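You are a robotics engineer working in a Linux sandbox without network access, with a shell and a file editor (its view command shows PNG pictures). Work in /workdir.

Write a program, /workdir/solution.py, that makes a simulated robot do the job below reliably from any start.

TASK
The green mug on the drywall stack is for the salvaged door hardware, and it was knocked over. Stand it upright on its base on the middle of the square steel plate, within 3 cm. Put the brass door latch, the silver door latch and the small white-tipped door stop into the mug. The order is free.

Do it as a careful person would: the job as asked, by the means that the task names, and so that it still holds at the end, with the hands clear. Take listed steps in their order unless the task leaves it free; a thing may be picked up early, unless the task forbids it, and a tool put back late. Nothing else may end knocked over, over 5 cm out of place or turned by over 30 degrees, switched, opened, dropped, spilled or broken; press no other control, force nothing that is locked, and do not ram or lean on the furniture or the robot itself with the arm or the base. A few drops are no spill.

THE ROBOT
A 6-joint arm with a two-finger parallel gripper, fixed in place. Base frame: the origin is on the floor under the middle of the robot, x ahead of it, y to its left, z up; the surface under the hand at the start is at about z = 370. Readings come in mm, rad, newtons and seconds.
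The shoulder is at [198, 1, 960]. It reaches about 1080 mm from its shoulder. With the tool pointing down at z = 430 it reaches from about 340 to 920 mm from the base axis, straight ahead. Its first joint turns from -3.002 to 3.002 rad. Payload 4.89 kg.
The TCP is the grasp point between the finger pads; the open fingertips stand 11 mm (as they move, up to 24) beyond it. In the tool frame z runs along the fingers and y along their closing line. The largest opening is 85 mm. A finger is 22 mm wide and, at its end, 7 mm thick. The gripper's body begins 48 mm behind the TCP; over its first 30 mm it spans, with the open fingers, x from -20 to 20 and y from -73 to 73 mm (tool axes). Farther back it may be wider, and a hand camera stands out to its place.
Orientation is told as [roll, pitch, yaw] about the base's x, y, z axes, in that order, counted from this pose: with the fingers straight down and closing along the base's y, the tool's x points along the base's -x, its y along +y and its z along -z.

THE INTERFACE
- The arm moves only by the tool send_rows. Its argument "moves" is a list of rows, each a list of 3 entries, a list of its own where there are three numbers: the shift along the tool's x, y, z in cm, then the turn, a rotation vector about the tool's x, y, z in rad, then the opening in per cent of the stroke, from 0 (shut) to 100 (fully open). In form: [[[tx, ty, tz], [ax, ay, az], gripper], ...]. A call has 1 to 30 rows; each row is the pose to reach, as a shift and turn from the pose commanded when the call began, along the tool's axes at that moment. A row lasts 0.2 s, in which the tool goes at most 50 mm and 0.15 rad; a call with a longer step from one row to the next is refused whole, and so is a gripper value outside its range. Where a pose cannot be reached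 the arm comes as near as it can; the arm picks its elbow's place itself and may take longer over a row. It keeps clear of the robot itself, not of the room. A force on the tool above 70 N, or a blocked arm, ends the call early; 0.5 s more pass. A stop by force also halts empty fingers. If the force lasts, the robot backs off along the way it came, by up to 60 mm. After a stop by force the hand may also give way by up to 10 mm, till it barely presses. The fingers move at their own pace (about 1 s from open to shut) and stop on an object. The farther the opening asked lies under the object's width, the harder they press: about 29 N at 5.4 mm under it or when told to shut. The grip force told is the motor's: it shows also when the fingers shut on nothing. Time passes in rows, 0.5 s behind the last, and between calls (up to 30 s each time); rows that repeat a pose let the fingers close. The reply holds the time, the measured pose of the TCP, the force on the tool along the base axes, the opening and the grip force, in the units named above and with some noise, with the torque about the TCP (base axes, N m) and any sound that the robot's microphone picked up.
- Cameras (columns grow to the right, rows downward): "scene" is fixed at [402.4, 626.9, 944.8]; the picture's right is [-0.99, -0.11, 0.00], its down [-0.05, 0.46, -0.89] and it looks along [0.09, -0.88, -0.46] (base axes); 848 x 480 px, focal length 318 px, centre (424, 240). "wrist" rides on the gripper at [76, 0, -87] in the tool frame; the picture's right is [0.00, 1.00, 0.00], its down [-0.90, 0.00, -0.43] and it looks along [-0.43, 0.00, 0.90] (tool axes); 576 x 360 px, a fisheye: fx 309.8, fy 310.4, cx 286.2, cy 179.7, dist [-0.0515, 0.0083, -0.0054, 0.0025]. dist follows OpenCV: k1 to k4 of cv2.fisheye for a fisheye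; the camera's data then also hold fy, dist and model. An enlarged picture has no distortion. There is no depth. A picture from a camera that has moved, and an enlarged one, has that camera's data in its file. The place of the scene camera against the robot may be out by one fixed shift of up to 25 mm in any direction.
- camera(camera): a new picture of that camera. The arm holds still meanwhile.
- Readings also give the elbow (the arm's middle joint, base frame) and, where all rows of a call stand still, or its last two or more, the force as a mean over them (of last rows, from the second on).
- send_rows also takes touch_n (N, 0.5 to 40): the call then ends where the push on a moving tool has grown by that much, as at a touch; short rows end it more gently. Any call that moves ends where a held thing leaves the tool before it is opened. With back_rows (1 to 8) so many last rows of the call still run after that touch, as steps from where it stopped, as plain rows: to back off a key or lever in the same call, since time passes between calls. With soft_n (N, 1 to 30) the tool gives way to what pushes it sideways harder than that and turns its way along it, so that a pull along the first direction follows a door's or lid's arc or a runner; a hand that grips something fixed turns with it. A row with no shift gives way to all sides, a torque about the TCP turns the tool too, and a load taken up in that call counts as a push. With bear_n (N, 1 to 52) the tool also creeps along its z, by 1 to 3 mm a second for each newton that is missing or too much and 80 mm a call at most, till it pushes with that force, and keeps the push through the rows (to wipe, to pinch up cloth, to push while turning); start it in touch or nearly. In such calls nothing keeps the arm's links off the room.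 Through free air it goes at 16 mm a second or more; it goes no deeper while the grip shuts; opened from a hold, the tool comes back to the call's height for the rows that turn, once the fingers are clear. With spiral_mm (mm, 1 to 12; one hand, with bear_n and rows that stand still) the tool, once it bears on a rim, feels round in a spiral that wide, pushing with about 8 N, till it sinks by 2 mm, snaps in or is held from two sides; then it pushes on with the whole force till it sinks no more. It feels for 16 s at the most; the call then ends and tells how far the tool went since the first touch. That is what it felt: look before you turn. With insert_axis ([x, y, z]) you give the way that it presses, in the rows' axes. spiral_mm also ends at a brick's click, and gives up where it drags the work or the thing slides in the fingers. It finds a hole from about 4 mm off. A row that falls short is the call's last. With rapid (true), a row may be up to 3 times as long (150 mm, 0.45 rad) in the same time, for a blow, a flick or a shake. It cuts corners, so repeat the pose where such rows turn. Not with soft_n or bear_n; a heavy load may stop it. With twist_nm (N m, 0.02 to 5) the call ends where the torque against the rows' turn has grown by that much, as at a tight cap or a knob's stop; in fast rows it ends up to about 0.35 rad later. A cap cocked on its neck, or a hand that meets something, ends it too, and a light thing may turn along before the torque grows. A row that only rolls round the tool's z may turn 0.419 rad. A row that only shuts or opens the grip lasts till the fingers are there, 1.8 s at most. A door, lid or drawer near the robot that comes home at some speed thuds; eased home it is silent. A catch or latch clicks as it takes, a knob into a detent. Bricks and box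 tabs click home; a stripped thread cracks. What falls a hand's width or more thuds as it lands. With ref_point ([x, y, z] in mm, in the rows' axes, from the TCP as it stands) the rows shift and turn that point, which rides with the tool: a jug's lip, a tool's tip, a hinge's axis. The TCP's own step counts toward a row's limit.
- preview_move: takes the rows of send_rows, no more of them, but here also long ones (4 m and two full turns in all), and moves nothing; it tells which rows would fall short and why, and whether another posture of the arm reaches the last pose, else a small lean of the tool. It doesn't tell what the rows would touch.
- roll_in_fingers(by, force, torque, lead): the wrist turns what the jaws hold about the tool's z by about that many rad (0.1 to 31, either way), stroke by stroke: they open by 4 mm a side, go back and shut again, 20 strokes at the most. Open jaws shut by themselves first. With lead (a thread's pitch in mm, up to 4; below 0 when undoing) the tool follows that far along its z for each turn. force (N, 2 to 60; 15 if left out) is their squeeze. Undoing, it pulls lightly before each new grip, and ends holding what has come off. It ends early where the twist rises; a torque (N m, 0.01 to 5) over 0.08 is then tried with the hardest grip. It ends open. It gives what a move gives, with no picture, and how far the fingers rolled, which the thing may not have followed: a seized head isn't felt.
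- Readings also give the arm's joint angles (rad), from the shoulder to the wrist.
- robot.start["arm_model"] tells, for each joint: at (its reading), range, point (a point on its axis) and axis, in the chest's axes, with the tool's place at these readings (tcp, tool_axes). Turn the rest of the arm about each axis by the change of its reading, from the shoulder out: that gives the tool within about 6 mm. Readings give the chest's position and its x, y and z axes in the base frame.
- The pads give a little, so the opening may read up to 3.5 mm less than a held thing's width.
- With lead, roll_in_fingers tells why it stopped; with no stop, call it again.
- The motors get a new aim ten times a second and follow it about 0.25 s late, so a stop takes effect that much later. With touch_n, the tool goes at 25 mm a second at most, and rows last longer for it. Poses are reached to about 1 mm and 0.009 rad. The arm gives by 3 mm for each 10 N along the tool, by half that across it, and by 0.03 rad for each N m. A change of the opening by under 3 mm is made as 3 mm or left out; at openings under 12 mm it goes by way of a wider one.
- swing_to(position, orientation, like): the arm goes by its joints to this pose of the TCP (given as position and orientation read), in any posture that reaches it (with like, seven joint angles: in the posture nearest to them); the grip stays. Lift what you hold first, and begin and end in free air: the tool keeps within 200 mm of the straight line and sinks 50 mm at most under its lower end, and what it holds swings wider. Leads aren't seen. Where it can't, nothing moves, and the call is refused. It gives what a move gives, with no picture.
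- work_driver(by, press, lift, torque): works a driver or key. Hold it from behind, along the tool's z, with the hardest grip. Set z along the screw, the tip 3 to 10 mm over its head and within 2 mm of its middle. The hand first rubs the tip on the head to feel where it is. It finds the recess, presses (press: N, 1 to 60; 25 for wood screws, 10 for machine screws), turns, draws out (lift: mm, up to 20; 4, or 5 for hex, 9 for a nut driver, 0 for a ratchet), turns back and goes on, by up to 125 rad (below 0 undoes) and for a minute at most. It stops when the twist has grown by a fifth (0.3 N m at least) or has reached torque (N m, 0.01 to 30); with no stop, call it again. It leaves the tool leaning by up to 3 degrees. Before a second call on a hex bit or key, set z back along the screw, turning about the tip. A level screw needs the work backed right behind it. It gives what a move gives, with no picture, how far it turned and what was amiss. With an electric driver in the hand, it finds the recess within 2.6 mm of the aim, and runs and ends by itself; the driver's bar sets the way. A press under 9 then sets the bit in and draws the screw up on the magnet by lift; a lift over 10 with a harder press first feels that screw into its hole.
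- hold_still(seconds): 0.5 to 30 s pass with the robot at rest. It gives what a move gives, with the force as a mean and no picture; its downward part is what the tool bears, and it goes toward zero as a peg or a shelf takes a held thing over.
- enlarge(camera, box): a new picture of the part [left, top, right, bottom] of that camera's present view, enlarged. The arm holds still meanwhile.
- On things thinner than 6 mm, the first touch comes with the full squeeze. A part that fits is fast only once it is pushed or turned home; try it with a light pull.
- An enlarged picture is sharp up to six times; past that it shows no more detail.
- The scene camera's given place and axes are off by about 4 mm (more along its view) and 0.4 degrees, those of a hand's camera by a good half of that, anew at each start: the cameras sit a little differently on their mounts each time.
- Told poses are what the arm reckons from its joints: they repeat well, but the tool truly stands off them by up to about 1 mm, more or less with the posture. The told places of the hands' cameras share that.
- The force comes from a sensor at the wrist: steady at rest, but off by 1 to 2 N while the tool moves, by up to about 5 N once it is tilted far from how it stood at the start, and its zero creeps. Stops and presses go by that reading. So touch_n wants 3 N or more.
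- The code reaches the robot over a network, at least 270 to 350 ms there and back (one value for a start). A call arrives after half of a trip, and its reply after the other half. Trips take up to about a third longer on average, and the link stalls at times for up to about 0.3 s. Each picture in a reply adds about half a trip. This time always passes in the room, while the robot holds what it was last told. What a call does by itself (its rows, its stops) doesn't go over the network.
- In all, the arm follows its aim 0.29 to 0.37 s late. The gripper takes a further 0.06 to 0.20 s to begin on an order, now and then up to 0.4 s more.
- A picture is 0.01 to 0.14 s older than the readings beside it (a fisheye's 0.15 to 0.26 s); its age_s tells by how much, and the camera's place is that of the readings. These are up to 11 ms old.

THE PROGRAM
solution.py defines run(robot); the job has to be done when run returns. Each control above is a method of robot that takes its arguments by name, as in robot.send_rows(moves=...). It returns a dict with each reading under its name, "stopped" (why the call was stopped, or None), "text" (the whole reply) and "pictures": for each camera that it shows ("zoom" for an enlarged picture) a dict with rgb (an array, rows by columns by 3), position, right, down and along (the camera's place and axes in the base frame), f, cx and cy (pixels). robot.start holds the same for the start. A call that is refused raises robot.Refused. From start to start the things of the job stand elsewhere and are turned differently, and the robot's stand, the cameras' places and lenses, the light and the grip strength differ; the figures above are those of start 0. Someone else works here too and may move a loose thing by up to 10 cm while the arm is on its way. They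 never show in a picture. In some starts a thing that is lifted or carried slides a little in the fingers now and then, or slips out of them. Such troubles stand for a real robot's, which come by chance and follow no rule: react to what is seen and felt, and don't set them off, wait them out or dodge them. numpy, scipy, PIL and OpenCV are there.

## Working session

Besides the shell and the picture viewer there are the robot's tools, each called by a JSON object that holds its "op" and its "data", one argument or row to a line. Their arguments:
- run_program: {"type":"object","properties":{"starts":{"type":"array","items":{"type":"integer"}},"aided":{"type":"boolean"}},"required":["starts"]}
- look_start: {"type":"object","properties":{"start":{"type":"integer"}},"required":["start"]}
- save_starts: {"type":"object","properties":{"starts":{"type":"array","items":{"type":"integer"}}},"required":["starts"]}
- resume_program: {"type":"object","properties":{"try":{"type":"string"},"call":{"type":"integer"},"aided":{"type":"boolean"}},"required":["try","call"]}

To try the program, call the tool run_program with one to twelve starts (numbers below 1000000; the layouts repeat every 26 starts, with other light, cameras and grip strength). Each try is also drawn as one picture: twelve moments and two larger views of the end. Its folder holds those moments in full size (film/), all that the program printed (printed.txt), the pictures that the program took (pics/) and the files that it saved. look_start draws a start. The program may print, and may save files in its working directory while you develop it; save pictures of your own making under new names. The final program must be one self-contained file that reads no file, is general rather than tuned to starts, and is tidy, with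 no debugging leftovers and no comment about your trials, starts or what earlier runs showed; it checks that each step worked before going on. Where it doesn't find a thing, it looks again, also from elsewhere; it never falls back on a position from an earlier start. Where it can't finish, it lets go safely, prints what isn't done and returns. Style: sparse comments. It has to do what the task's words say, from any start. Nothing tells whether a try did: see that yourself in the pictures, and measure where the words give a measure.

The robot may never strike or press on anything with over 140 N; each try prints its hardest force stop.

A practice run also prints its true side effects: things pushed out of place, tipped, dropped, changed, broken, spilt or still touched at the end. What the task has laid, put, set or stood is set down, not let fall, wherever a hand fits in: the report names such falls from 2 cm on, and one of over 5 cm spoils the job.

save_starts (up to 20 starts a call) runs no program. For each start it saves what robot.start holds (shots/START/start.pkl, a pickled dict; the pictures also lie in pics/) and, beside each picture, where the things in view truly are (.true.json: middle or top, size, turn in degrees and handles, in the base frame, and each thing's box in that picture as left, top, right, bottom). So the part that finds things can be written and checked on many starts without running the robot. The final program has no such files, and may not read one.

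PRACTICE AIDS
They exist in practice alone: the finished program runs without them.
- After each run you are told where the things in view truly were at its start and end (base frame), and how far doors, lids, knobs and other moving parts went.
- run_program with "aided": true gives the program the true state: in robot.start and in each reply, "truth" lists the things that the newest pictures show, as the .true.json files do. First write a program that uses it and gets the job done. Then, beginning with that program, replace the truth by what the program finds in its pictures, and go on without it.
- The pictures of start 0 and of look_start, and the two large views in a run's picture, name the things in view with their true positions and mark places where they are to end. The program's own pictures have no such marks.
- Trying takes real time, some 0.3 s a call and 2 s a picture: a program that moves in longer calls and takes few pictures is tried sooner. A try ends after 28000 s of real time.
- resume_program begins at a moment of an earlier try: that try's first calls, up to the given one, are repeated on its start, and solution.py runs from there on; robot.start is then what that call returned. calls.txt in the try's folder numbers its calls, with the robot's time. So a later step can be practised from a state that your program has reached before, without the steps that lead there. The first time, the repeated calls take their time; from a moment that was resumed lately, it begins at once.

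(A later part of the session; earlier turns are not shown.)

```bash
cd /workdir; cat src/job.py
```

```text
# ---------------------------------------------------------------- grips and ways into the mug

class Grip:
    """The pads on a shape's axis at z, from one end, at one of the angles to that axis."""

    def __init__(self, shape, end, z, width, depth, angles, rolls=range(0, 360, 15), flips=(1, -1), margin=0.8, aside=0):
        self.shape, self.end, self.anchor, self.margin = shape, end, z * EZ, margin
        self.angles, self.rolls, self.flips = rad(angles), rad(rolls), flips
        self.width, self.opening = width, min(width + 20, OPEN)
        self.foot = -end * (-end * shape.skin[:, 2]).max() * EZ
        spots = sorted(product(range(-8, 9), range(-1, depth + 1)), key=lambda s: np.hypot(s[0] - aside, 1.5 * (depth - s[1])))
        self.spots = np.array([(x, 0, tip(width) - deep) for x, deep in spots])
        pad = Box((-11, 11), (0, 0), (tip(width) - 24, tip(width))).skin(2.0)
        pad = pad[(abs(pad[:, 0]) == 11) | (pad[:, 2] == pad[:, 2].max())]
        self.pads = np.vstack([pad + side * (width / 2 + margin + 1.5) * EY for side in (-1, 1)])

    def grasps(self, pose, near):
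        """Tool poses that take the shape as it lies; the preferred angles first, then the least turn from `near`."""
        axis, ground = self.end * pose.z, pose(self.shape.skin)[:, 2].min()
        sides = [unit(EZ - axis[2] * axis)] if abs(axis[2]) < 0.8 else [pose.R @ heading(roll) for roll in self.rolls]
        for angle, flip in product(self.angles, self.flips):
            ways = [Pose.facing((0, 0, 0), -np.sin(angle) * u - np.cos(angle) * axis,
                                flip * (np.cos(angle) * u - np.sin(angle) * axis)) for u in sides]
            for way in sorted(ways, key=lambda way: way.gap(near)[1]):
                for spot in self.spots if way.z[2] < -0.5 else ():
                    grasp = way + (pose(self.anchor) - way(spot))
                    pads = grasp(self.pads)
                    if pads[:, 2].min() > ground + 2.3 and self.shape.distance(pose.inv()(pads)).min() > self.margin:
                        yield grasp
                        break

    def stem(self, hold):
        """The frame at the held shape's free end, with z toward the hand and y along the closing line."""
        return Pose.facing(hold(self.foot), self.end * hold.z, np.cross(EY, self.end * hold.z))


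OFF_HANDLE = [*range(-40, 41, 10), *range(140, 221, 10)]
MUG_SIDE = Grip(MUG, 1, 24, 79, 13, (45, 35, 55, 65, 80, 90), OFF_HANDLE, margin=2.5)
MUG_TOP = Grip(MUG, 1, 25, 79, 13, (33, 25, 40), OFF_HANDLE, margin=2.5)
TIP = Grip(STOP, 1, 22, 14, 4, (0, 10), aside=4)
TIP_SIDE = Grip(STOP, 1, 22, 14, 4, (30, 15, 45, 55, 65, 80))
TUBE_END = Grip(LATCH, -1, -27, 22, 5, (35, 42), flips=[1])
BOLT = Grip(LATCH, 1, 32, 14, 4, (55, 65, 10), (0, 180), flips=[1])
TUBE = Grip(LATCH, 1, 4, 22, 7, (90, 70, 110, 55, 125))
SHIFTS = {MUG: [MUG_SIDE], STOP: [TIP_SIDE], LATCH: [TUBE, BOLT]}


class Way:
    """How a part goes into the mug.

    The track gives its free end as (distance from the mug's axis, height over the floor, outward lean) in an upright
    plane at one of the azimuths. The fingers may stop `short` above the track's end; the part must get down to `deep`.
    """

    def __init__(self, grip, track, azimuths, short, deep):
        self.grip, self.track, self.azimuths, self.short, self.deep = grip, track, azimuths, short, deep


# The stop stands against the wall and the first latch leans away from it, plate down; the second goes beside them.
STOP_IN = Way(TIP, [(13, 108, -3), (13, 40, -3), (20, 14, -3), (20, 0, -3)], (0, 90, -90, 180, 45, -45), 9, 30)
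PLATE_DOWN = Way(TUBE_END, [(-1, 108, 14), (-1, 72, 14), (3.5, 54, 14), (3.5, 28, 14), (0.5, 12, 14), (0.5, -1, 14)], (180, 150, -150, 90, -90, 0), 8, 28)
TUBE_DOWN = Way(BOLT, [(23, 106, 0), (23, 38, 0), (21, 33, -15), (20, 6, -15)], (75, -75, 95, -95, 50, -50, 125, -125, 0, 180), 14, 30)


# ---------------------------------------------------------------- the job

class Job:
    def __init__(self, robot):
        self.mug, self.plate = Thing("mug", MUG), Thing("steel plate", PLATE)
        self.parts = [Thing("door stop", STOP), Thing("door latch", LATCH), Thing("door latch", LATCH)]
        self.arm = Arm(robot.start)
        self.room = Room(self.arm, [self.mug, self.plate, *self.parts])
        self.hand = Hand(robot, self.arm, self.room)
        self.eyes = Eyes(robot, self.hand, self.room)
        self.filled, self.delivered = [], False
        self.front = self.contents = None
        self.misses = 0

    def outside(self):
        return [part for part in self.parts if part not in self.filled]

    def survey(self, offset):
        """Finds the mug, the stack, the plate and the parts that are not in the mug."""
        room, eyes, mug = self.room, self.eyes, self.mug
        shaken = mug.pose is None
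        views = eyes.sweep(offset)
        for thing in room.things:
            thing.pose = None
        for spot in room.green_spots(views)[:4]:
            if not mug.pose and eyes.overlook(self.arm.outward(spot), 400, np.arctan2(self.arm.reach(spot) - 400, 540)):
                eyes.identify(spot, [mug])
        if not mug.pose:
            raise Trouble("didn't find the mug")
        room.lay_out(views, mug.pose.p)
        wanted = [self.plate] + self.outside() + (self.filled if shaken or not mug.upright() else [])
        tried = []
        while len(tried) < 16 and (missing := [thing for thing in wanted if not thing.pose]):
            spots = [thing.pose.p for thing in (self.plate, mug) if thing.pose]
            spots = [spot for spot in room.strangers() + spots if all(norm(spot - old) > 35 for old in tried)]
            if not spots:
                break
            tried.append(spots[0])
            if eyes.face(spots[0], turns=(3 * offset, 0, 40, -40)):
                room.add(eyes.picture())
                eyes.identify(spots[0], missing)
                room.chart()
        self.filled = [part for part in self.filled if not part.pose]
        dev.survey(self)  #dev
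        lost = [part for part in self.outside() if not part.pose]
        if lost and self.contents is not None and mug.upright() and self.gained():
            self.filled.append(lost.pop(0))
        self.misses = self.misses + 1 if lost else 0
        if not self.plate.pose or 0 < self.misses < 3:
            raise Trouble(f"didn't find the {(lost + [self.plate])[0].name}")

    def gained(self):
        """Looks into the mug: is there more in it than at the last look?"""
        before, self.contents = self.contents, self.eyes.inside(self.mug)
        dev.gained(before, self.contents)  #dev
        return before is not None and np.mean(abs(self.contents - before) > 0.2) > 0.05

    def free_spots(self, thing, near):
        """Roomy places within easy reach, the best first."""
        cells = self.room.cells[::3, ::3]
        space = self.room.space_at(cells, thing)
        merit = np.minimum(space, 150) - 0.6 * abs(self.arm.reach(cells) - 610) - 0.1 * norm(cells - near, axis=-1)
        merit[space < 60] = -np.inf
        spots = []
        while len(spots) < 3 and merit.max() > -np.inf:
            spots.append(cells.reshape(-1, 3)[merit.argmax()])
            merit[norm(cells - spots[-1], axis=-1) < 100] = -np.inf
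        return spots

    def workable(self, pose, width, thing, load=None):
        """Whether the hand fits there, and can come and go along its fingers."""
        return (self.arm.slack(pose) > 0.02 and self.hand.clearance(pose + 5 * EZ, width, load, [thing]) > 3.5
                and self.hand.clearance(pose + -55 * pose.z, width, skip=[thing]) > 12)

    def grasps(self, thing, grip, pose=None):
        """The grasps that the arm can make on the thing, each with the hold that it gives."""
        pose = pose or thing.pose
        near = Pose.facing(pose.p, -EZ + 0.3 * heading(self.arm.outward(pose.p)), -heading(self.arm.outward(pose.p)))
        for grasp in grip.grasps(pose, near):
            hold = grasp.inv() @ pose
            if self.workable(grasp, grip.opening, thing) and thing.shape.distance(hold.inv()(hand_points(grip.opening))).min() > 0.4:
                yield grasp, hold

    def landings(self, thing, grip, hold, spots, near):
        """Poses in which the thing, so held, can be set down on one of the spots."""
        for spot in spots:
            poses = [RESTS[thing.shape][0][0].turned(EZ, rad(yaw)) + spot for yaw in range(0, 360, 10)]
            poses = [pose for pose in poses if self.arm.slack(pose @ hold.inv()) > 0.02]
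            for pose in sorted(poses, key=lambda pose: norm(self.arm.wrist_angles(pose @ hold.inv()) - self.arm.wrist_angles(near))):
                goal = pose @ hold.inv()
                if self.arm.slack(goal + 40 * EZ) > 0.02 and self.workable(goal, grip.opening, thing, (thing, hold)):
                    yield pose

    def pick(self, thing, grip, grasp):
        """Takes and lifts the thing. Returns False, without moving, where there is no way to the grasp."""
        hand, before = self.hand, thing.pose
        hand.asked = grip.opening
        if not hand.travel(grasp + -55 * grasp.z):
            return False
        if not self.eyes.confirm(thing) or thing.pose.gap(before)[0] > 5:
            raise Trouble(f"the {thing.name} isn't where it was")
        thing.pose = before
        hand.move(grasp + -45 * grasp.z, grasp + -25 * grasp.z)
        if hand.feel(grasp, 6, 3.0):
            if hand.at.gap(grasp)[0] > 4:
                raise Trouble(f"something is in the way of the {thing.name}")
            hand.move(hand.at + 1.5 * EZ)
        hand.take(thing, grip, grasp.inv() @ thing.pose + (grasp.p - hand.at.p) @ grasp.R * [1, 0, 1])
        hand.move(hand.at + 42 * unit(EZ - hand.at.z), step=8.0)
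        return True

    def set_down(self, poses):
        """Lowers the held thing, by touch, into the first of the poses that there is a way to."""
        hand, thing = self.hand, self.hand.held
        pose = next((pose for pose in poses if hand.travel(pose @ hand.hold.inv() + 40 * EZ)), None)
        if not pose:
            raise Trouble(f"found no place for the {thing.name}")
        self.eyes.check_hold()
        goal = pose @ hand.hold.inv()
        hand.move(goal + 40 * EZ)
        if not hand.feel(goal + 7 * EZ, 4, 2.5):
            hand.feel(goal + -8 * EZ, 4, 1.0)
        thing.pose = pose
        hand.let_go(20)

    def carry(self, thing, grips, spots, suits=lambda pose: True):
        """Takes the thing to one of the spots and leaves it there in its steadiest pose."""
        for spot, grip in product(spots, grips):
            for grasp, hold in self.grasps(thing, grip):
                if any(map(suits, self.landings(thing, grip, hold, [spot], grasp))) and self.pick(thing, grip, grasp):
                    self.set_down(filter(suits, self.landings(thing, grip, self.hand.hold, spots, grasp)))
                    self.eyes.locate(thing)
                    return True
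        return False

    def tracks(self, part, way, hold, azimuths):
        """Tool paths that take the part, so held, from above the mug as far into it as the fingers fit."""
        mug, width, back = self.mug, way.grip.width, way.grip.stem(hold).inv()
        floor = mug.pose(FLOOR * EZ)

        def fits(pose):
            return all(MUG.distance((mug.pose.inv() @ pose)(hand_points(w))).min() > gap for w, gap in ((width, 1.5), (width + 4, 0)))

        for azimuth in azimuths:
            out = heading(bearing(mug.pose.x) + self.front + rad(azimuth))
            sides = [[Pose.facing(floor + r * out + h * EZ, EZ + np.tan(rad(lean)) * out, side * out) for r, h, lean in way.track]
                     for side in (1, -1)]
            for marks in sorted(sides, key=lambda marks: ((marks[-1] @ back).z[2].round(1), -self.arm.slack(marks[0] @ back))):
                stems = marks[:1] + [pose for a, b in zip(marks, marks[1:]) for pose in line(a, b, 2.0, 0.025)]
                path = [stem @ back for stem in stems]
                while path and not fits(path[-1]) and stems[len(path) - 1].p[2] < stems[-1].p[2] + way.short:
                    path.pop()
                if all(fits(pose) and self.hand.clearance(pose, width, skip=[mug, part]) > 10 for pose in path[::-6] + path[:1]):
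                    yield path

    def direct(self, part, way, pose=None):
        """The grasps with which the part can go straight into the mug."""
        return (grasp for grasp, hold in self.grasps(part, way.grip, pose) if any(self.tracks(part, way, hold, way.azimuths[:2])))

    def fetch(self, part, way):
        """Takes the part as the way needs it, setting it down somewhere handier first if need be."""
        self.eyes.locate(part)
        for _ in range(2):
            if any(self.pick(part, way.grip, grasp) for grasp in islice(self.direct(part, way), 4)):
                return
            dev.log("regrasp", part.name)  #dev
            self.carry(part, SHIFTS[part.shape], self.free_spots(part, part.pose.p), lambda pose: any(self.direct(part, way, pose)))
        raise Trouble(f"can't get a useful hold on the {part.name}")

    def put_in(self, part, way):
        hand, eyes, mug = self.hand, self.eyes, self.mug
        self.fetch(part, way)
        for azimuth in way.azimuths:
            if not any(self.tracks(part, way, hand.hold, [azimuth])):
                continue
            eyes.locate(mug, 210, (35, 22, 45))
            if not any(hand.travel(path[0]) for path in self.tracks(part, way, hand.hold, [azimuth])):
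                continue
            eyes.check_hold()
            path = min(self.tracks(part, way, hand.hold, [azimuth]), key=lambda path: path[0].gap(hand.at)[1], default=None)
            if not path or path[0].gap(hand.at)[1] > 1:
                continue
            hand.move(path[0])
            hand.follow(path[1:], touch_n=4)
            height = (hand.at @ hand.hold)(way.grip.foot)[2] - mug.pose(FLOOR * EZ)[2]
            dev.log("azimuth", azimuth, "height", height, "planned", (path[-1] @ hand.hold)(way.grip.foot)[2] - mug.pose(FLOOR * EZ)[2], "tool", hand.at.z)  #dev
            if height < way.deep:
                part.pose = None
                hand.let_go(5)
                if not self.gained():
                    raise Trouble(f"don't see the {part.name} in the mug")
                return self.filled.append(part)
            hand.move(*path[np.argmin([pose.gap(hand.at)[0] for pose in path])::-1], step=6.0)
        raise Trouble(f"found no room for the {part.name} in the mug")

    def stand_mug(self):
        """Stands the mug where the hand has room to fill it."""
        mug = self.mug
        if not (mug.upright() and 540 < self.arm.reach(mug.pose.p) < 700 and self.room.space_at(mug.pose.p, mug) > 75):
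            self.eyes.locate(mug)
            if not self.carry(mug, [MUG_TOP if mug.upright() else MUG_SIDE], self.free_spots(mug, self.plate.pose.p)):
                raise Trouble("can't take the mug")
        if not self.filled:
            self.front = self.arm.outward(mug.pose.p) + np.pi / 2 - bearing(mug.pose.x)
        self.gained()

    def fill(self):
        stops, latches = ([part for part in self.outside() if part.pose and part.shape is shape] for shape in (STOP, LATCH))
        if stops or latches:
            self.stand_mug()
        for stop in stops:
            self.put_in(stop, STOP_IN)
        if len(latches) == 2:
            latches = max(latches, latches[::-1], key=lambda pair: sum(map(any, map(self.direct, pair, (PLATE_DOWN, TUBE_DOWN)))))
        for latch in latches:
            self.put_in(latch, TUBE_DOWN if any(part.shape is LATCH for part in self.filled) else PLATE_DOWN)

    def deliver(self):
        """Carries the mug to the plate, till it is seen to stand on the middle."""
        mug, plate = self.mug, self.plate
        for allowed in (15, 15, 22, 26):
            self.eyes.locate(plate)
            self.eyes.locate(mug)
            dev.log("off plate", norm((mug.pose.p - plate.pose.p)[:2]))  #dev
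            if mug.upright() and norm((mug.pose.p - plate.pose.p)[:2]) < allowed:
                self.delivered = True
                return
            inward = -heading(self.arm.outward(plate.pose.p))
            spots = [plate.pose.p + 1.5 * EZ + shift * inward for shift in (0, 4, 8, 12, 18, 24)]
            if not self.carry(mug, [MUG_TOP if mug.upright() else MUG_SIDE], spots):
                raise Trouble("can't carry the mug to the plate")
        raise Trouble("the mug doesn't stay on the plate's middle")

    def recover(self):
        """Sets down what the hand holds and brings the hand clear."""
        hand = self.hand
        for _ in range(3):
            try:
                if hand.held:
                    hand.move(hand.at + 20 * EZ)
                    self.set_down(self.landings(hand.held, hand.grip, hand.hold, self.free_spots(hand.held, hand.at.p), hand.at))
                elif hand.clearance(hand.at) < 60:
                    hand.let_go(14 if hand.asked == 0 else 0)
                return
            except Trouble as trouble:
                print("Trouble:", trouble)


def run(robot):
    dev.begin(robot)  #dev
    job = Job(robot)
    for attempt in range(20):
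        try:
            job.survey((0, 7, -7, 12)[attempt % 4])
            job.fill()
            job.deliver()
            break
        except Trouble as trouble:
            print("Trouble:", trouble)
            job.recover()
    job.hand.travel(job.hand.at + 60 * EZ)
    for part in job.outside():
        print(f"Not done: a {part.name} is not in the mug.")
    if not job.delivered:
        print("Not done: the mug is not standing on the plate.")
    dev.end(job)  #dev
```

```bash
cd /workdir; ./build.sh; wc -l solution.py; python3 -c "import solution"; cat build.sh; cat tab.py | head -30; python3 tab.py | head -60
```

```text
1278 solution.py
1278 solution.py
#!/bin/bash
# build.sh [final]: joins src/ into solution.py
cd /workdir
P="src/kin.py src/shapes.py src/view.py src/find.py src/room.py src/hand.py src/eyes.py src/job.py"
if [ "$1" = final ]; then cat $P | grep -v '#dev$' > solution.py; else cat $P src/devlog.py $EXTRA > solution.py; fi
python -c "import solution" && wc -l solution.py
import pickle, json, numpy as np
for s in range(26):
    d=pickle.load(open(f'shots/{s}/start.pkl','rb'))
    th={}
    for c in ('scene','wrist'):
        for t in json.load(open(f'shots/{s}/pics/000_{c}.true.json'))['things']:
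            th.setdefault((t['name'],tuple(t['centre'])),[t,''])[1]+=c[0]
    p=d['pictures']
    print(s,'tcp',d['position'],d['orientation'],'scene',p['scene']['position'],p['scene']['f'],p['scene']['rgb'].shape,'wf',p['wrist']['f'],p['wrist']['rgb'].shape, 'chest',d['chest position'], 'j',d['joint angles'])
    for k,(t,c) in th.items():
        print('    ',c,t['name'],t['centre'],t['size'],t['yaw'],t['tilt'],t.get('handles',''),'r=%.0f'%np.hypot(*t['centre'][:2]))
0 tcp [198.4, -612.0, 866.3] [0.0, 0.0, 0.0] scene [402.4 626.9 944.8] 318.2 (480, 848, 3) wf 309.8 (360, 576, 3) chest [0.0, 0.2, 959.7] j [-1.564, 0.476, 0.0, 1.719, 2.196, 1.571, -1.564]
     sw mug [550.0, -355.0, 401.0] [116.0, 78.0, 95.0] 43.0 89 [[580.0, -316.0, 377.0]] r=655
     sw square steel cover [732.0, -98.0, 371.0] [100.0, 100.0, 3.0] -67.0 0  r=739
     sw door stop [444.0, -560.0, 397.0] [26.0, 26.0, 54.0] -167.0 0  r=715
     sw door latch [633.0, -183.0, 382.0] [74.0, 56.0, 25.0] -160.0 1  r=659
     sw door latch [234.0, -571.0, 382.0] [74.0, 56.0, 25.0] 104.0 1  r=617
1 tcp [473.8, -26.2, 907.7] [0.0, 0.0, 0.002] scene [  69.4 -491.3 1101.6] 365.0 (480, 848, 3) wf 309.8 (360, 576, 3) chest [-0.1, 0.1, 959.9] j [-0.393, -0.051, 0.0, 2.264, 2.213, 1.571, -0.394]
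     sw mug [748.0, -249.0, 401.0] [116.0, 78.0, 95.0] 88.0 89 [[742.0, -200.0, 377.0]] r=788
     sw square steel cover [1003.0, -108.0, 371.0] [100.0, 100.0, 3.0] 86.0 0  r=1009
     sw door stop [627.0, -682.0, 397.0] [26.0, 26.0, 54.0] 44.0 0  r=926
     sw door latch [421.0, 16.0, 382.0] [74.0, 56.0, 25.0] 107.0 1  r=421
     sw door latch [647.0, -349.0, 382.0] [74.0, 56.0, 25.0] -134.0 1  r=735
2 tcp [620.3, -67.7, 890.2] [0.0, 0.0, 0.0] scene [  49.9  478.  1102.6] 326.7 (480, 848, 3) wf 309.8 (360, 576, 3) chest [-0.2, 0.1, 960.2] j [-0.36, 0.316, 0.0, 1.888, 2.204, 1.571, -0.36]
     sw mug [668.0, -461.0, 401.0] [116.0, 78.0, 95.0] 43.0 89 [[697.0, -423.0, 377.0]] r=812
     sw square steel cover [875.0, -451.0, 371.0] [100.0, 100.0, 3.0] 45.0 0  r=984
     sw door stop [580.0, -742.0, 397.0] [26.0, 26.0, 54.0] 25.0 0  r=942
     sw door latch [534.0, -222.0, 382.0] [74.0, 56.0, 25.0] -44.0 1  r=578
     sw door latch [444.0, -376.0, 382.0] [74.0, 56.0, 25.0] 150.0 1  r=582
3 tcp [502.9, -341.1, 919.5] [0.0, -0.002, 0.001] scene [ 236.6 -507.4 1098.1] 257.4 (480, 848, 3) wf 309.8 (360, 576, 3) chest [-0.1, 0.1, 960.2] j [-0.899, 0.264, 0.0, 1.869, 2.133, 1.569, -0.899]
     sw mug [703.0, -508.0, 401.0] [116.0, 78.0, 95.0] 43.0 89 [[733.0, -469.0, 377.0]] r=867
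     sw square steel cover [861.0, -148.0, 371.0] [100.0, 100.0, 3.0] -173.0 0  r=874
     sw door stop [565.0, -728.0, 397.0] [26.0, 26.0, 54.0] -74.0 0  r=922
     sw door latch [595.0, -258.0, 382.0] [74.0, 56.0, 25.0] 166.0 1  r=649
     sw door latch [353.0, -670.0, 382.0] [74.0, 56.0, 25.0] 133.0 1  r=757
4 tcp [192.8, -597.1, 906.9] [0.0, 0.0, 0.0] scene [ 398.7  475.7 1107.2] 321.9 (480, 848, 3) wf 309.8 (360, 576, 3) chest [-0.1, -0.1, 959.9] j [-1.573, 0.391, 0.0, 1.726, 2.119, 1.571, -1.573]
     sw mug [748.0, -407.0, 401.0] [116.0, 78.0, 95.0] 88.0 89 [[742.0, -358.0, 377.0]] r=852
     sw square steel cover [987.0, -152.0, 371.0] [100.0, 100.0, 3.0] 38.0 0  r=999
     sw door stop [541.0, -724.0, 397.0] [26.0, 26.0, 54.0] -100.0 0  r=904
     sw door latch [640.0, -154.0, 382.0] [74.0, 56.0, 25.0] 160.0 1  r=658
     sw door latch [471.0, -474.0, 382.0] [74.0, 56.0, 25.0] -125.0 1  r=668
5 tcp [256.2, -529.3, 876.2] [0.002, 0.0, 0.0] scene [ 412.5  479.6 1106.2] 312.2 (480, 848, 3) wf 309.8 (360, 576, 3) chest [-0.1, -0.1, 960.0] j [-1.456, 0.337, 0.0, 1.901, 2.238, 1.571, -1.456]
     sw mug [655.0, -389.0, 401.0] [116.0, 78.0, 95.0] 43.0 89 [[684.0, -350.0, 377.0]] r=762
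     sw square steel cover [688.0, -257.0, 371.0] [100.0, 100.0, 3.0] -178.0 0  r=734
     sw door stop [383.0, -447.0, 397.0] [26.0, 26.0, 54.0] -25.0 0  r=589
     sw door latch [827.0, 63.0, 382.0] [74.0, 56.0, 25.0] 51.0 1  r=829
     sw door latch [463.0, -400.0, 382.0] [74.0, 56.0, 25.0] 104.0 1  r=612
6 tcp [238.3, -426.1, 910.1] [0.0, -0.002, 0.002] scene [ 393.8 -633.  1098. ] 274.2 (480, 848, 3) wf 309.8 (360, 576, 3) chest [0.0, -0.1, 959.9] j [-1.47, 0.061, 0.0, 2.143, 2.204, 1.569, -1.473]
     sw mug [629.0, -363.0, 401.0] [116.0, 78.0, 95.0] 43.0 89 [[658.0, -324.0, 377.0]] r=726
     sw square steel cover [827.0, -337.0, 371.0] [100.0, 100.0, 3.0] 175.0 0  r=893
     sw door stop [392.0, -387.0, 397.0] [26.0, 26.0, 54.0] -180.0 0  r=551
     sw door latch [762.0, -65.0, 382.0] [74.0, 56.0, 25.0] -34.0 1  r=765
     sw door latch [511.0, -468.0, 382.0] [74.0, 56.0, 25.0] -160.0 1  r=693
7 tcp [391.6, 255.4, 875.4] [-0.002, 0.002, 0.0] scene [ 396.9 -477.6 1103.7] 377.3 (480, 848, 3) wf 309.8 (360, 576, 3) chest [0.0, -0.1, 960.1] j [0.33, 0.024, 0.0, 2.297, 2.32, 1.571, 0.33]
     sw mug [678.0, 590.0, 401.0] [116.0, 78.0, 95.0] 133.0 89 [[639.0, 620.0, 377.0]] r=899
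     sw square steel cover [529.0, 829.0, 371.0] [100.0, 100.0, 3.0] 113.0 0  r=983
     sw door stop [841.0, 477.0, 397.0] [26.0, 26.0, 54.0] -12.0 0  r=967
     sw door latch [395.0, 356.0, 382.0] [74.0, 56.0, 25.0] 113.0 1  r=532
     sw door latch [544.0, 368.0, 382.0] [74.0, 56.0, 25.0] -129.0 1  r=657
8 tcp [454.9, -304.9, 939.0] [0.0, 0.0, 0.0] scene [  67.7 -484.6  945.4] 262.8 (480, 848, 3) wf 309.8 (360, 576, 3) chest [0.2, 0.1, 959.9] j [-0.93, 0.105, 0.0, 2.007, 2.11, 1.571, -0.929]
     sw mug [748.0, -182.0, 401.0] [116.0, 78.0, 95.0] 88.0 89 [[742.0, -134.0, 377.0]] r=770
     sw square steel cover [1013.0, 1.0, 371.0] [100.0, 100.0, 3.0] 87.0 0  r=1013
     sw door stop [684.0, -478.0, 397.0] [26.0, 26.0, 54.0] -60.0 0  r=834
     sw door latch [463.0, 251.0, 382.0] [74.0, 56.0, 25.0] -67.0 1  r=527
     sw door latch [441.0, -405.0, 382.0] [74.0, 56.0, 25.0] -110.0 1  r=599
9 tcp [256.3, -419.3, 850.0] [0.002, 0.002, 0.005] scene [  74.2 -501.7  946.9] 345.4 (480, 848, 3) wf 309.8 (360, 576, 3) chest [-0.0, -0.1, 960.0] j [-1.426, 0.178, 0.0, 2.21, 2.388, 1.573, -1.431]
     sw mug [789.0, -594.0, 401.0] [116.0, 78.0, 95.0] 43.0 89 [[819.0, -555.0, 377.0]] r=988
     sw square steel cover [870.0, -462.0, 371.0] [100.0, 100.0, 3.0] 17.0 0  r=985
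     sw door stop [622.0, -607.0, 397.0] [26.0, 26.0, 54.0] 160.0 0  r=869
     sw door latch [818.0, -268.0, 382.0] [74.0, 56.0, 25.0] -42.0 1  r=861
     sw door latch [544.0, -619.0, 382.0] [74.0, 56.0, 25.0] 131.0 1  r=824
```

{"op": "run_program", "data": {
  "starts": [1],
  "aided": true
}}

```text
start 1: the program ran to its end; ended at 766 s after 396 calls; force stops 0; side effects: none; picture: runs/016_start1/film.png
truly, at the start (base frame, mm): mug middle [748.0, -249.0, 401.0], turned 88.0 degrees; square steel cover middle [1003.0, -108.0, 371.0], turned 86.0 degrees; door stop middle [627.0, -682.0, 397.0], turned 44.0 degrees; door latch middle [421.0, 16.0, 382.0], turned 107.0 degrees; door latch middle [647.0, -349.0, 382.0], turned -134.0 degrees
truly, at the end (base frame, mm): mug middle [993.0, -92.0, 420.0], turned 115.0 degrees; square steel cover middle [1003.0, -108.0, 371.0], turned 86.0 degrees; door stop middle [1002.0, -88.0, 407.0], turned -36.0 degrees; door latch middle [1007.0, -109.0, 418.0], turned -179.0 degrees; door latch middle [988.0, -105.0, 435.0], turned -12.0 degrees; drywall screw box middle [850.0, -287.0, 412.0], turned 90.0 degrees; drywall screw middle [1166.0, -137.0, 373.0], turned 34.0 degrees
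truly, parts that move: carton flap turns from 88 (shut) to 0 (open) degrees: 0 at the start, 0 to 0 on the way, 0 at the end; bit case lid turns from 0 (shut) to 120 (open) degrees: -0 at the start, -0 to -0 on the way, -0 at the end; carton side flap turns from 0 (shut) to 170 (open) degrees: 8 at the start, 8 to 8 on the way, 8 at the end
6 0.5] yaw 107.0 tilt 0
[631]   fit53 door latch  0.47 [ 580.9 -331.7  381.8] z 110/88 err [ 2.9 -1.7 -0.2] yaw 110.0 tilt 1
[648]   fit54 steel plate  0.66 [1004.  -106.7  371.5] z 0/0 err [1.  1.3 0.5] yaw 86.0 tilt 0
[648] survey [('mug', [662.0, -104.0, 418.0]), ('steel plate', [1004.0, -107.0, 372.0]), ('door stop', None), ('door latch', None), ('door latch', [581.0, -332.0, 382.0])] filled 2
[653]   fit55 mug  0.61 [ 662.  -104.7  417.5] z 0/0 err [1.2 1.7 0.5] yaw 107.0 tilt 0
[653] inside changed 0.01 0.0 0.0 [('stop', [665.0, -85.0, 404.0], 0), ('latch', [661.0, -106.0, 414.0], 90)]
[657]   fit56 door latch  0.6 [ 580.3 -330.9  381.8] z 110/88 err [ 2.3 -0.9 -0.2] yaw 110.0 tilt 1
[664]   fit57 door latch  0.65 [ 577.2 -333.   381.8] z 110/88 err [-0.8 -3.  -0.2] yaw 110.0 tilt 1
[681]   fit58 mug  0.6 [ 662.  -105.5  417.5] z 0/0 err [0.4 0.7 0.5] yaw 107.0 tilt 0
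[687]   fit59 door latch HELD 0.33 [647.9 -99.  515.9] z -25/7 err [ 6.9 -3.  -4.1] yaw -110.0 tilt 90
[687]   hold: seen-assumed [-2.1  0.   7.7] 6.34 true-assumed [-1.1 -0.3 -0.8] assumed tilt 0
[702]   rows {'touch_n': 4} off [ 0.   0.3 15.7] 0.0 stopped in row 24: the force on the tool changed by as much as was ask [ 1.2 -0.6 -0.6] w 14.0
[702] azimuth 75 height 21.74 planned 6.0 tool [ 0.6 -0.3 -0.8]
[711]   fit60 mug  0.63 [ 662.1 -105.   417.5] z 0/0 err [1.3 1.4 0.5] yaw 107.0 tilt 0
[711] inside changed 0.76 0.53 0.39 [('stop', [665.0, -85.0, 404.0], 0), ('latch', [667.0, -107.0, 415.0], 90), ('latch', [649.0, -99.0, 432.0], 80)]
[715]   fit61 steel plate  0.69 [1000.8 -108.2  371.5] z 0/0 err [-2.2 -0.2  0.5] yaw 86.0 tilt 0
[720]   fit62 mug  0.48 [ 661.8 -104.6  417.5] z 0/0 err [0.  1.5 0.5] yaw 107.0 tilt 0
[720] off plate 339.02
[724]   fit63 mug  0.54 [ 663.  -105.2  417.5] z 0/0 err [1.3 1.  0.5] yaw 107.0 tilt 0
[740]   fit64 mug HELD 0.41 [1001.5 -109.3  456.3] z 81/0 err [-0.9  0.2  0.3] yaw 115.0 tilt 1
[740]   hold: seen-assumed [ 0.4 -0.   2.9] 0.26 true-assumed [-0.2  0.1  3.7] assumed tilt 0
[748]   rows {'touch_n': 4} off [ 0.1  0.5 10.8] 0.0 stopped in row 7: the force on the tool changed by as much as was aske [ 2.  -0.6 -4. ] w 78.8
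[756]   fit65 mug  0.51 [1001.  -107.9  420.5] z 0/0 err [-0.2  1.2  0.5] yaw 115.0 tilt 0
[760]   fit66 steel plate  0.62 [1004.6 -106.9  371.5] z 0/0 err [1.6 1.1 0.5] yaw 86.0 tilt 0
[763]   fit67 mug  0.51 [1001.1 -107.8  420.5] z 0/0 err [-0.1  1.4  0.5] yaw 115.0 tilt 0
[763] off plate 3.57
[766] end real 1492.97 cpu 72.27
```

```bash
cd /workdir; cut -c1-200 runs/016_start1/printed.txt
```

```text
[0] lens 0.65 [ 3.4  2.8 -4. ]
[37]   fit1 mug  0.53 [ 748.4 -264.   408.3] z 178/89 err [ 0.9  1.8 -1.5] yaw 88.0 tilt 89
[46]   fit2 door latch  0.59 [421.9  15.6 381.8] z 107/88 err [ 0.9 -0.4 -0.2] yaw 107.0 tilt 1
[58]   fit3 door latch  0.45 [ 648.7 -347.5  381.8] z -134/88 err [ 1.7  1.5 -0.2] yaw -134.0 tilt 1
[74]   fit4 door stop  0.17 [ 874.7 -262.3  380. ] z -89/97 
[74]   fit5 steel plate  0.4 [ 882.5 -315.2  371.5] z 0/0 
[81]   fit6 door stop  0.53 [ 629.7 -682.3  397. ] z 0/0 err [ 2.7 -0.3  0. ] yaw 44.0 tilt 0
[90]   fit7 steel plate  0.67 [1003.2 -106.6  371.5] z 0/0 err [0.2 1.4 0.5] yaw 86.0 tilt 0
[90] survey [('mug', [748.0, -264.0, 408.0]), ('steel plate', [1003.0, -107.0, 372.0]), ('door stop', [630.0, -682.0, 397.0]), ('door latch', [422.0, 16.0, 382.0]), ('door latch', [649.0, -347.0, 382.
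[96]   fit8 mug  0.59 [ 747.9 -264.2  408.3] z 178/89 err [ 0.4  1.7 -1.5] yaw 88.0 tilt 89
[104]   fit9 mug  0.53 [ 746.7 -267.8  408.3] z 178/89 err [-0.8 -1.9 -1.5] yaw 88.0 tilt 89
[120]   fit10 mug HELD 0.34 [ 669.7 -108.8  464.9] z -14/1 err [10.3 -0.9  7. ] yaw 109.0 tilt 1
[120]   hold: seen-assumed [  1.4   0.  -11.7] 0.91 true-assumed [-1.1  0.4  0.4] assumed tilt 0
[129]   rows {'touch_n': 4} off [-0.1  0.2  8.3] 0.0 stopped in row 10: the force on the tool changed by as much as was ask [-1.3  1.1 -1.9] w 78.8
[141]   fit11 mug  0.49 [ 661.5 -104.6  417.5] z 0/0 err [-0.2  1.5  0.5] yaw 107.0 tilt 0
[144]   fit12 mug  0.61 [ 661.8 -104.7  417.5] z 0/0 err [1.1 1.7 0.5] yaw 107.0 tilt 0
[150]   fit13 door stop  0.62 [ 630.  -682.2  397. ] z 0/0 err [ 3.  -0.2  0. ] yaw 44.0 tilt 0
[154]   fit14 door stop  0.52 [ 628.8 -681.5  397. ] z 0/0 err [1.8 0.5 0. ] yaw 44.0 tilt 0
[172]   fit15 mug  0.58 [ 661.9 -105.5  417.5] z 0/0 err [0.4 0.6 0.5] yaw 107.0 tilt 0
[179]   fit16 door stop HELD 0.33 [ 652.8 -157.6  463. ] z 80/39 
[179]   hold: seen-assumed [-57.7  -0.   55.5] 42.49 true-assumed [ 2.9 -0.  -0.1] assumed tilt 3
[194] azimuth 0 height 9.28 planned 8.75 tool [-0.  -0.1 -1. ]
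[204]   fit17 mug  0.61 [ 662.2 -104.8  417.5] z 0/0 err [1.3 1.6 0.5] yaw 107.0 tilt 0
[204] inside changed 0.21 0.14 0.12 [('stop', [665.0, -85.0, 404.0], 0)]
[208]   fit18 door latch  0.61 [422.1  15.5 381.8] z 107/88 err [ 1.1 -0.5 -0.2] yaw 107.0 tilt 1
[214]   fit19 door latch  0.57 [424.2  12.7 381.8] z 107/88 err [ 3.2 -3.3 -0.2] yaw 107.0 tilt 1
[229]   fit20 mug  0.56 [ 661.9 -104.3  417.5] z 0/0 err [0.2 1.9 0.5] yaw 107.0 tilt 0
[235]   fit21 door latch HELD 0.23 [ 660.  -114.1  519.1] z 80/165 err [-0.  -2.1 -0.9] yaw 83.0 tilt 76
[235]   hold: seen-assumed [-1.5 -0.   1.4] 0.72 true-assumed [ 0.2 -0.4 -0.1] assumed tilt 166
[251]   rows {'touch_n': 4} off [-0.4 -0.   3.7] 0.01 stopped in row 29: the force on the tool changed by as much as was ask [-0.6  1.   0.8] w 22.1
[251] azimuth 180 height 2.74 planned -1.0 tool [-0.1 -0.4 -0.9]
[262]   fit22 mug  0.62 [ 662.1 -104.6  417.5] z 0/0 err [1.3 1.8 0.5] yaw 107.0 tilt 0
[262] inside changed 0.71 0.36 0.14 [('stop', [665.0, -85.0, 404.0], 0), ('latch', [661.0, -106.0, 414.0], 90)]
[266]   fit23 door latch  0.6 [ 649.6 -348.5  381.8] z -135/88 err [ 2.6  0.5 -0.2] yaw -134.0 tilt 1
[272]   fit24 door latch  -0.02 [ 639.8 -350.1  381.8] z -127/88 
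Trouble: the door latch isn't where it was
[313]   fit25 mug  0.5 [ 661.9 -104.4  417.5] z 0/0 err [0.2 1.7 0.5] yaw 107.0 tilt 0
[322]   fit26 door latch  0.47 [ 727.4 -332.1  381.8] z -131/88 err [ 0.4  1.9 -0.2] yaw -132.0 tilt 1
[329]   fit27 steel plate  0.43 [ 892.1 -298.4  371.5] z 0/0 
[329] survey [('mug', [662.0, -104.0, 418.0]), ('steel plate', [892.0, -298.0, 372.0]), ('door stop', None), ('door latch', None), ('door latch', [727.0, -332.0, 382.0])] filled 2
[335]   fit28 mug  0.6 [ 662.  -104.6  417.5] z 0/0 err [1.2 1.8 0.5] yaw 107.0 tilt 0
[335] inside changed 0.01 0.0 0.0 [('stop', [665.0, -85.0, 404.0], 0), ('latch', [661.0, -106.0, 414.0], 90)]
[339]   fit29 door latch  0.64 [ 728.9 -333.3  381.8] z -132/88 err [ 1.9  0.7 -0.2] yaw -132.0 tilt 1
[345]   fit30 door latch  0.65 [ 729.2 -336.6  381.8] z -132/88 err [ 2.2 -2.6 -0.2] yaw -132.0 tilt 1
[362]   fit31 mug  0.59 [ 661.7 -105.3  417.5] z 0/0 err [0.3 0.8 0.5] yaw 107.0 tilt 0
[367]   fit32 door latch HELD 0.38 [ 657.8 -103.   511. ] z -24/6 err [11.8 -5.  -7. ] yaw 153.0 tilt 97
[367]   hold: seen-assumed [-4.1 -0.  19.5] 5.69 true-assumed [-2.5 -0.5  5. ] assumed tilt 0
[374]   rows {'touch_n': 4} off [ 0.7 -0.4 27.7] 0.01 stopped in row 18: the force on the tool changed by as much as was ask [ 1.5 -1.2 -0.5] w 14.0
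[374] azimuth 75 height 75.45 planned 6.0 tool [ 0.7 -0.4 -0.6]
[381]   fit33 mug  0.59 [ 661.9 -105.3  417.5] z 0/0 err [0.5 0.9 0.5] yaw 107.0 tilt 0
[381]   preview would fall short: row 19, 20 (row 19: joint 6 at its end (1 is at the shoulder); short by 1.0 mm and 0.367 rad; another posture of the arm reaches the
[381]   preview would fall short: row 19, 20 (row 19: joint 6 at its end (1 is at the shoulder); short by 1.0 mm and 0.367 rad; another posture of the arm reaches the
[381]   preview would fall short: row 19, 20 (row 19: joint 6 at its end (1 is at the shoulder); short by 2.0 mm and 0.367 rad; another posture of the arm reaches the
[381]   preview would fall short: row 19, 20 (row 19: joint 6 at its end (1 is at the shoulder); short by 1.0 mm and 0.349 rad; another posture of the arm reaches the
[381]   preview would fall short: row 19, 20 (row 19: joint 6 at its end (1 is at the shoulder); short by 1.0 mm and 0.349 rad; another posture of the arm reaches the
[381]   preview would fall short: row 19, 20, 21 (row 19: joint 6 at its end (1 is at the shoulder); short by 2.0 mm and 0.524 rad; another posture of the arm reaches
[381]   preview would fall short: row 19, 20, 21 (row 19: joint 6 at its end (1 is at the shoulder); short by 1.0 mm and 0.419 rad; another posture of the arm reaches
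[381]   preview would fall short: row 19, 20, 21 (row 19: joint 6 at its end (1 is at the shoulder); short by 1.0 mm and 0.419 rad; another posture of the arm reaches
[390]   fit34 door latch HELD 0.54 [ 690.9 -103.7  511.5] z 3/7 err [-1.1  0.3 -6.5] yaw -176.0 tilt 100
[390]   hold: seen-assumed [ 2.3 -0.   9.3] 6.61 true-assumed [-3.7 -0.4  6.4] assumed tilt 0
[396]   rows {'touch_n': 4} off [-0.9  0.3 42.6] 0.01 stopped in row 11: the force on the tool changed by as much as was ask [ 2.1 -1.4  0. ] w 14.0
[396] azimuth -75 height 90.31 planned 19.5 tool [ 0.8  0.1 -0.6]
[402]   fit35 mug  0.58 [ 661.8 -105.5  417.5] z 0/0 err [0.3 0.7 0.5] yaw 107.0 tilt 0
[407]   fit36 door latch HELD 0.53 [ 646.5 -104.1  513.1] z -148/0 err [ 0.5 -0.1 -4.9] yaw 175.0 tilt 100
[407]   hold: seen-assumed [0.3 0.  9.8] 0.5 true-assumed [-3.4  0.   6.5] assumed tilt 0
[414]   rows {'touch_n': 4} off [ 0.3  0.2 28.3] 0.01 stopped in row 18: the force on the tool changed by as much as was ask [ 1.9 -1.1  0. ] w 14.0
[414] azimuth 95 height 75.91 planned 6.0 tool [ 0.8 -0.1 -0.6]
[420]   fit37 mug  0.6 [ 661.8 -105.3  417.5] z 0/0 err [0.2 0.9 0.5] yaw 107.0 tilt 0
[425]   fit38 door latch HELD 0.48 [ 697.5 -115.4  511.1] z 164/1 err [ 8.5 -2.4 -4.9] yaw 164.0 tilt 97
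[425]   hold: seen-assumed [-1.6  0.  16.3] 1.11 true-assumed [-0.6  0.1  6.2] assumed tilt 0
[431]   rows {'touch_n': 4} off [ 0.  -0.2 44.6] 0.0 stopped in row 9: the force on the tool changed by as much as was aske [1.7 0.  0.6] w 14.0
[431] azimuth -95 height 92.27 planned 19.5 tool [ 0.8 -0.2 -0.6]
[437]   fit39 mug  0.61 [ 661.8 -105.4  417.5] z 0/0 err [0.3 0.8 0.5] yaw 107.0 tilt 0
[443]   fit40 door latch HELD 0.23 [ 658.1 -100.   510.2] z -57/1 err [ 7.1 -8.  -5.8] yaw 130.0 tilt 96
[443]   hold: seen-assumed [-2.5 -0.  18.4] 0.96 true-assumed [-1.  -0.3  6.3] assumed tilt 0
[450]   rows {'touch_n': 4} off [-0.3  0.2 30.4] 0.0 stopped in row 17: the force on the tool changed by as much as was ask [ 0.1  0.6 -0.7] w 14.0
[450] azimuth 50 height 78.03 planned 6.0 tool [ 0.5 -0.6 -0.6]
[458]   fit41 mug  0.59 [ 661.9 -105.4  417.5] z 0/0 err [0.3 0.7 0.5] yaw 107.0 tilt 0
[468]   fit42 door latch HELD 0.39 [ 636.2 -119.8  502.6] z -150/8 err [-38.8 -21.8 -12.4] yaw 28.0 tilt 99
[468]   hold: seen-assumed [-17.   -0.   51.7] 7.59 true-assumed [-1.6  0.1  8.1] assumed tilt 0
[475]   rows {'touch_n': 4} off [ 1.2 -0.1 29.8] 0.0 stopped in row 18: the force on the tool changed by as much as was ask [-2.6  2.5  0.6] w 14.0
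[475] azimuth -50 height 77.47 planned 6.0 tool [-0.7 -0.4 -0.6]
[488]   fit43 mug  0.57 [ 661.8 -105.5  417.5] z 0/0 err [0.3 0.6 0.5] yaw 107.0 tilt 0
[493]   fit44 door latch HELD 0.53 [ 647.  -111.7  510.9] z -156/8 err [-0.   0.3 -2.1] yaw -152.0 tilt 97
[493]   hold: seen-assumed [ 2.7 -0.   9.8] 7.56 true-assumed [ 1.1 -0.3  8.5] assumed tilt 0
[499]   rows {'touch_n': 4} off [ 0.4 -0.7 33.1] 0.01 stopped in row 16: the force on the tool changed by as much as was ask [ 2.  -1.6  1. ] w 14.0
[499] azimuth 125 height 80.77 planned 6.0 tool [ 0.7  0.3 -0.6]
[506]   fit45 mug  0.57 [ 661.8 -105.5  417.5] z 0/0 err [0.2 0.7 0.5] yaw 107.0 tilt 0
[512]   fit46 door latch HELD 0.32 [ 697.6 -141.2  503. ] z -45/11 err [ 14.6 -15.2 -10. ] yaw 138.0 tilt 97
[512]   hold: seen-assumed [-3.2 -0.  31.6] 10.6 true-assumed [0.8 0.2 8.7] assumed tilt 0
[517]   rows {'touch_n': 4} off [-0.2  0.1 47.2] 0.01 stopped in row 8: the force on the tool changed by as much as was aske [ 0.5  0.8 -1.5] w 14.0
[517] azimuth -125 height 94.83 planned 19.5 tool [ 0.6 -0.6 -0.6]
[524]   fit47 mug  0.6 [ 661.7 -105.6  417.5] z 0/0 err [0.2 0.6 0.5] yaw 107.0 tilt 0
[532]   fit48 door latch HELD 0.24 [ 657.7 -123.3  508. ] z 79/9 err [ -6.3 -33.3  -5. ] yaw 82.0 tilt 97
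[532]   hold: seen-assumed [-14.4  -0.   39.5] 9.33 true-assumed [1.  0.1 8.9] assumed tilt 0
[539]   rows {'touch_n': 4} off [ 0.9  0.2 32.8] 0.01 stopped in row 16: the force on the tool changed by as much as was ask [-1.1  1.1 -0.1] w 14.0
[539] azimuth 0 height 80.55 planned 6.0 tool [-0.1 -0.8 -0.6]
[548]   fit49 mug  0.6 [ 661.9 -105.4  417.5] z 0/0 err [0.4 0.7 0.5] yaw 107.0 tilt 0
[555]   fit50 door latch HELD 0.44 [ 659.6 -122.8  510.7] z -98/8 err [-0.4 -0.8 -2.3] yaw -95.0 tilt 97
[555]   hold: seen-assumed [3.5 0.  8.8] 7.85 true-assumed [ 1.1 -0.2  8.2] assumed tilt 0
[561]   rows {'touch_n': 4} off [-0.2 -0.1 33.1] 0.01 stopped in row 15: the force on the tool changed by as much as was ask [ 2.3 -1.   1.3] w 14.0
[561] azimuth 180 height 80.71 planned 6.0 tool [ 0.2  0.8 -0.6]
Trouble: found no room for the door latch in the mug
[571]   fit51 door latch HELD 0.34 [ 577.1 -331.9  414.9] z 110/81 err [ 1.1 -1.9 -1.1] yaw 110.0 tilt 9
[571]   hold: seen-assumed [ 2.1 -0.  10.9] 7.25 true-assumed [0.9 0.3 8.7] assumed tilt 88
[580]   rows {'touch_n': 4} off [-0.1 -0.  10.4] 0.01 stopped in row 9: the force on the tool changed by as much as was aske [-0.4  0.6  0.5] w 14.0
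[585]   preview would fall short: row 14 (row 14: joint 6 at its end (1 is at the shoulder); short by 23.0 mm and 3.508 rad; another posture of the arm reaches the la
[585]   preview would fall short: row 14 (row 14: joint 6 at its end (1 is at the shoulder); short by 22.0 mm and 3.491 rad; another posture of the arm reaches the la
[585]   preview would fall short: row 14 (row 14: joint 6 at its end (1 is at the shoulder); short by 23.0 mm and 3.508 rad; another posture of the arm reaches the la
[585]   preview would fall short: row 14 (row 14: joint 6 at its end (1 is at the shoulder); short by 23.0 mm and 3.491 rad; another posture of the arm reaches the la
[585]   preview would fall short: row 14 (row 14: joint 6 at its end (1 is at the shoulder); short by 23.0 mm and 3.508 rad; another posture of the arm reaches the la
[585]   preview would fall short: row 14 (row 14: joint 6 at its end (1 is at the shoulder); short by 22.0 mm and 3.508 rad; another posture of the arm reaches the la
[585]   preview would fall short: row 15 (row 15: joint 6 at its end (1 is at the shoulder); short by 23.0 mm and 3.508 rad; another posture of the arm reaches the la
[585]   preview would fall short: row 15 (row 15: joint 6 at its end (1 is at the shoulder); short by 22.0 mm and 3.491 rad; another posture of the arm reaches the la
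[622]   fit52 mug  0.48 [ 662.1 -104.5  417.5] z 0/0 err [0.3 1.6 0.5] yaw 107.0 tilt 0
[631]   fit53 door latch  0.47 [ 580.9 -331.7  381.8] z 110/88 err [ 2.9 -1.7 -0.2] yaw 110.0 tilt 1
[648]   fit54 steel plate  0.66 [1004.  -106.7  371.5] z 0/0 err [1.  1.3 0.5] yaw 86.0 tilt 0
[648] survey [('mug', [662.0, -104.0, 418.0]), ('steel plate', [1004.0, -107.0, 372.0]), ('door stop', None), ('door latch', None), ('door latch', [581.0, -332.0, 382.0])] filled 2
[653]   fit55 mug  0.61 [ 662.  -104.7  417.5] z 0/0 err [1.2 1.7 0.5] yaw 107.0 tilt 0
[653] inside changed 0.01 0.0 0.0 [('stop', [665.0, -85.0, 404.0], 0), ('latch', [661.0, -106.0, 414.0], 90)]
[657]   fit56 door latch  0.6 [ 580.3 -330.9  381.8] z 110/88 err [ 2.3 -0.9 -0.2] yaw 110.0 tilt 1
[664]   fit57 door latch  0.65 [ 577.2 -333.   381.8] z 110/88 err [-0.8 -3.  -0.2] yaw 110.0 tilt 1
[681]   fit58 mug  0.6 [ 662.  -105.5  417.5] z 0/0 err [0.4 0.7 0.5] yaw 107.0 tilt 0
[687]   fit59 door latch HELD 0.33 [647.9 -99.  515.9] z -25/7 err [ 6.9 -3.  -4.1] yaw -110.0 tilt 90
[687]   hold: seen-assumed [-2.1  0.   7.7] 6.34 true-assumed [-1.1 -0.3 -0.8] assumed tilt 0
[702]   rows {'touch_n': 4} off [ 0.   0.3 15.7] 0.0 stopped in row 24: the force on the tool changed by as much as was ask [ 1.2 -0.6 -0.6] w 14.0
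[702] azimuth 75 height 21.74 planned 6.0 tool [ 0.6 -0.3 -0.8]
[711]   fit60 mug  0.63 [ 662.1 -105.   417.5] z 0/0 err [1.3 1.4 0.5] yaw 107.0 tilt 0
[711] inside changed 0.76 0.53 0.39 [('stop', [665.0, -85.0, 404.0], 0), ('latch', [667.0, -107.0, 415.0], 90), ('latch', [649.0, -99.0, 432.0], 80)]
[715]   fit61 steel plate  0.69 [1000.8 -108.2  371.5] z 0/0 err [-2.2 -0.2  0.5] yaw 86.0 tilt 0
[720]   fit62 mug  0.48 [ 661.8 -104.6  417.5] z 0/0 err [0.  1.5 0.5] yaw 107.0 tilt 0
[720] off plate 339.02
[724]   fit63 mug  0.54 [ 663.  -105.2  417.5] z 0/0 err [1.3 1.  0.5] yaw 107.0 tilt 0
[740]   fit64 mug HELD 0.41 [1001.5 -109.3  456.3] z 81/0 err [-0.9  0.2  0.3] yaw 115.0 tilt 1
[740]   hold: seen-assumed [ 0.4 -0.   2.9] 0.26 true-assumed [-0.2  0.1  3.7] assumed tilt 0
[748]   rows {'touch_n': 4} off [ 0.1  0.5 10.8] 0.0 stopped in row 7: the force on the tool changed by as much as was aske [ 2.  -0.6 -4. ] w 78.8
[756]   fit65 mug  0.51 [1001.  -107.9  420.5] z 0/0 err [-0.2  1.2  0.5] yaw 115.0 tilt 0
[760]   fit66 steel plate  0.62 [1004.6 -106.9  371.5] z 0/0 err [1.6 1.1 0.5] yaw 86.0 tilt 0
[763]   fit67 mug  0.51 [1001.1 -107.8  420.5] z 0/0 err [-0.1  1.4  0.5] yaw 115.0 tilt 0
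[763] off plate 3.57
[766] end real 1492.97 cpu 72.27
```

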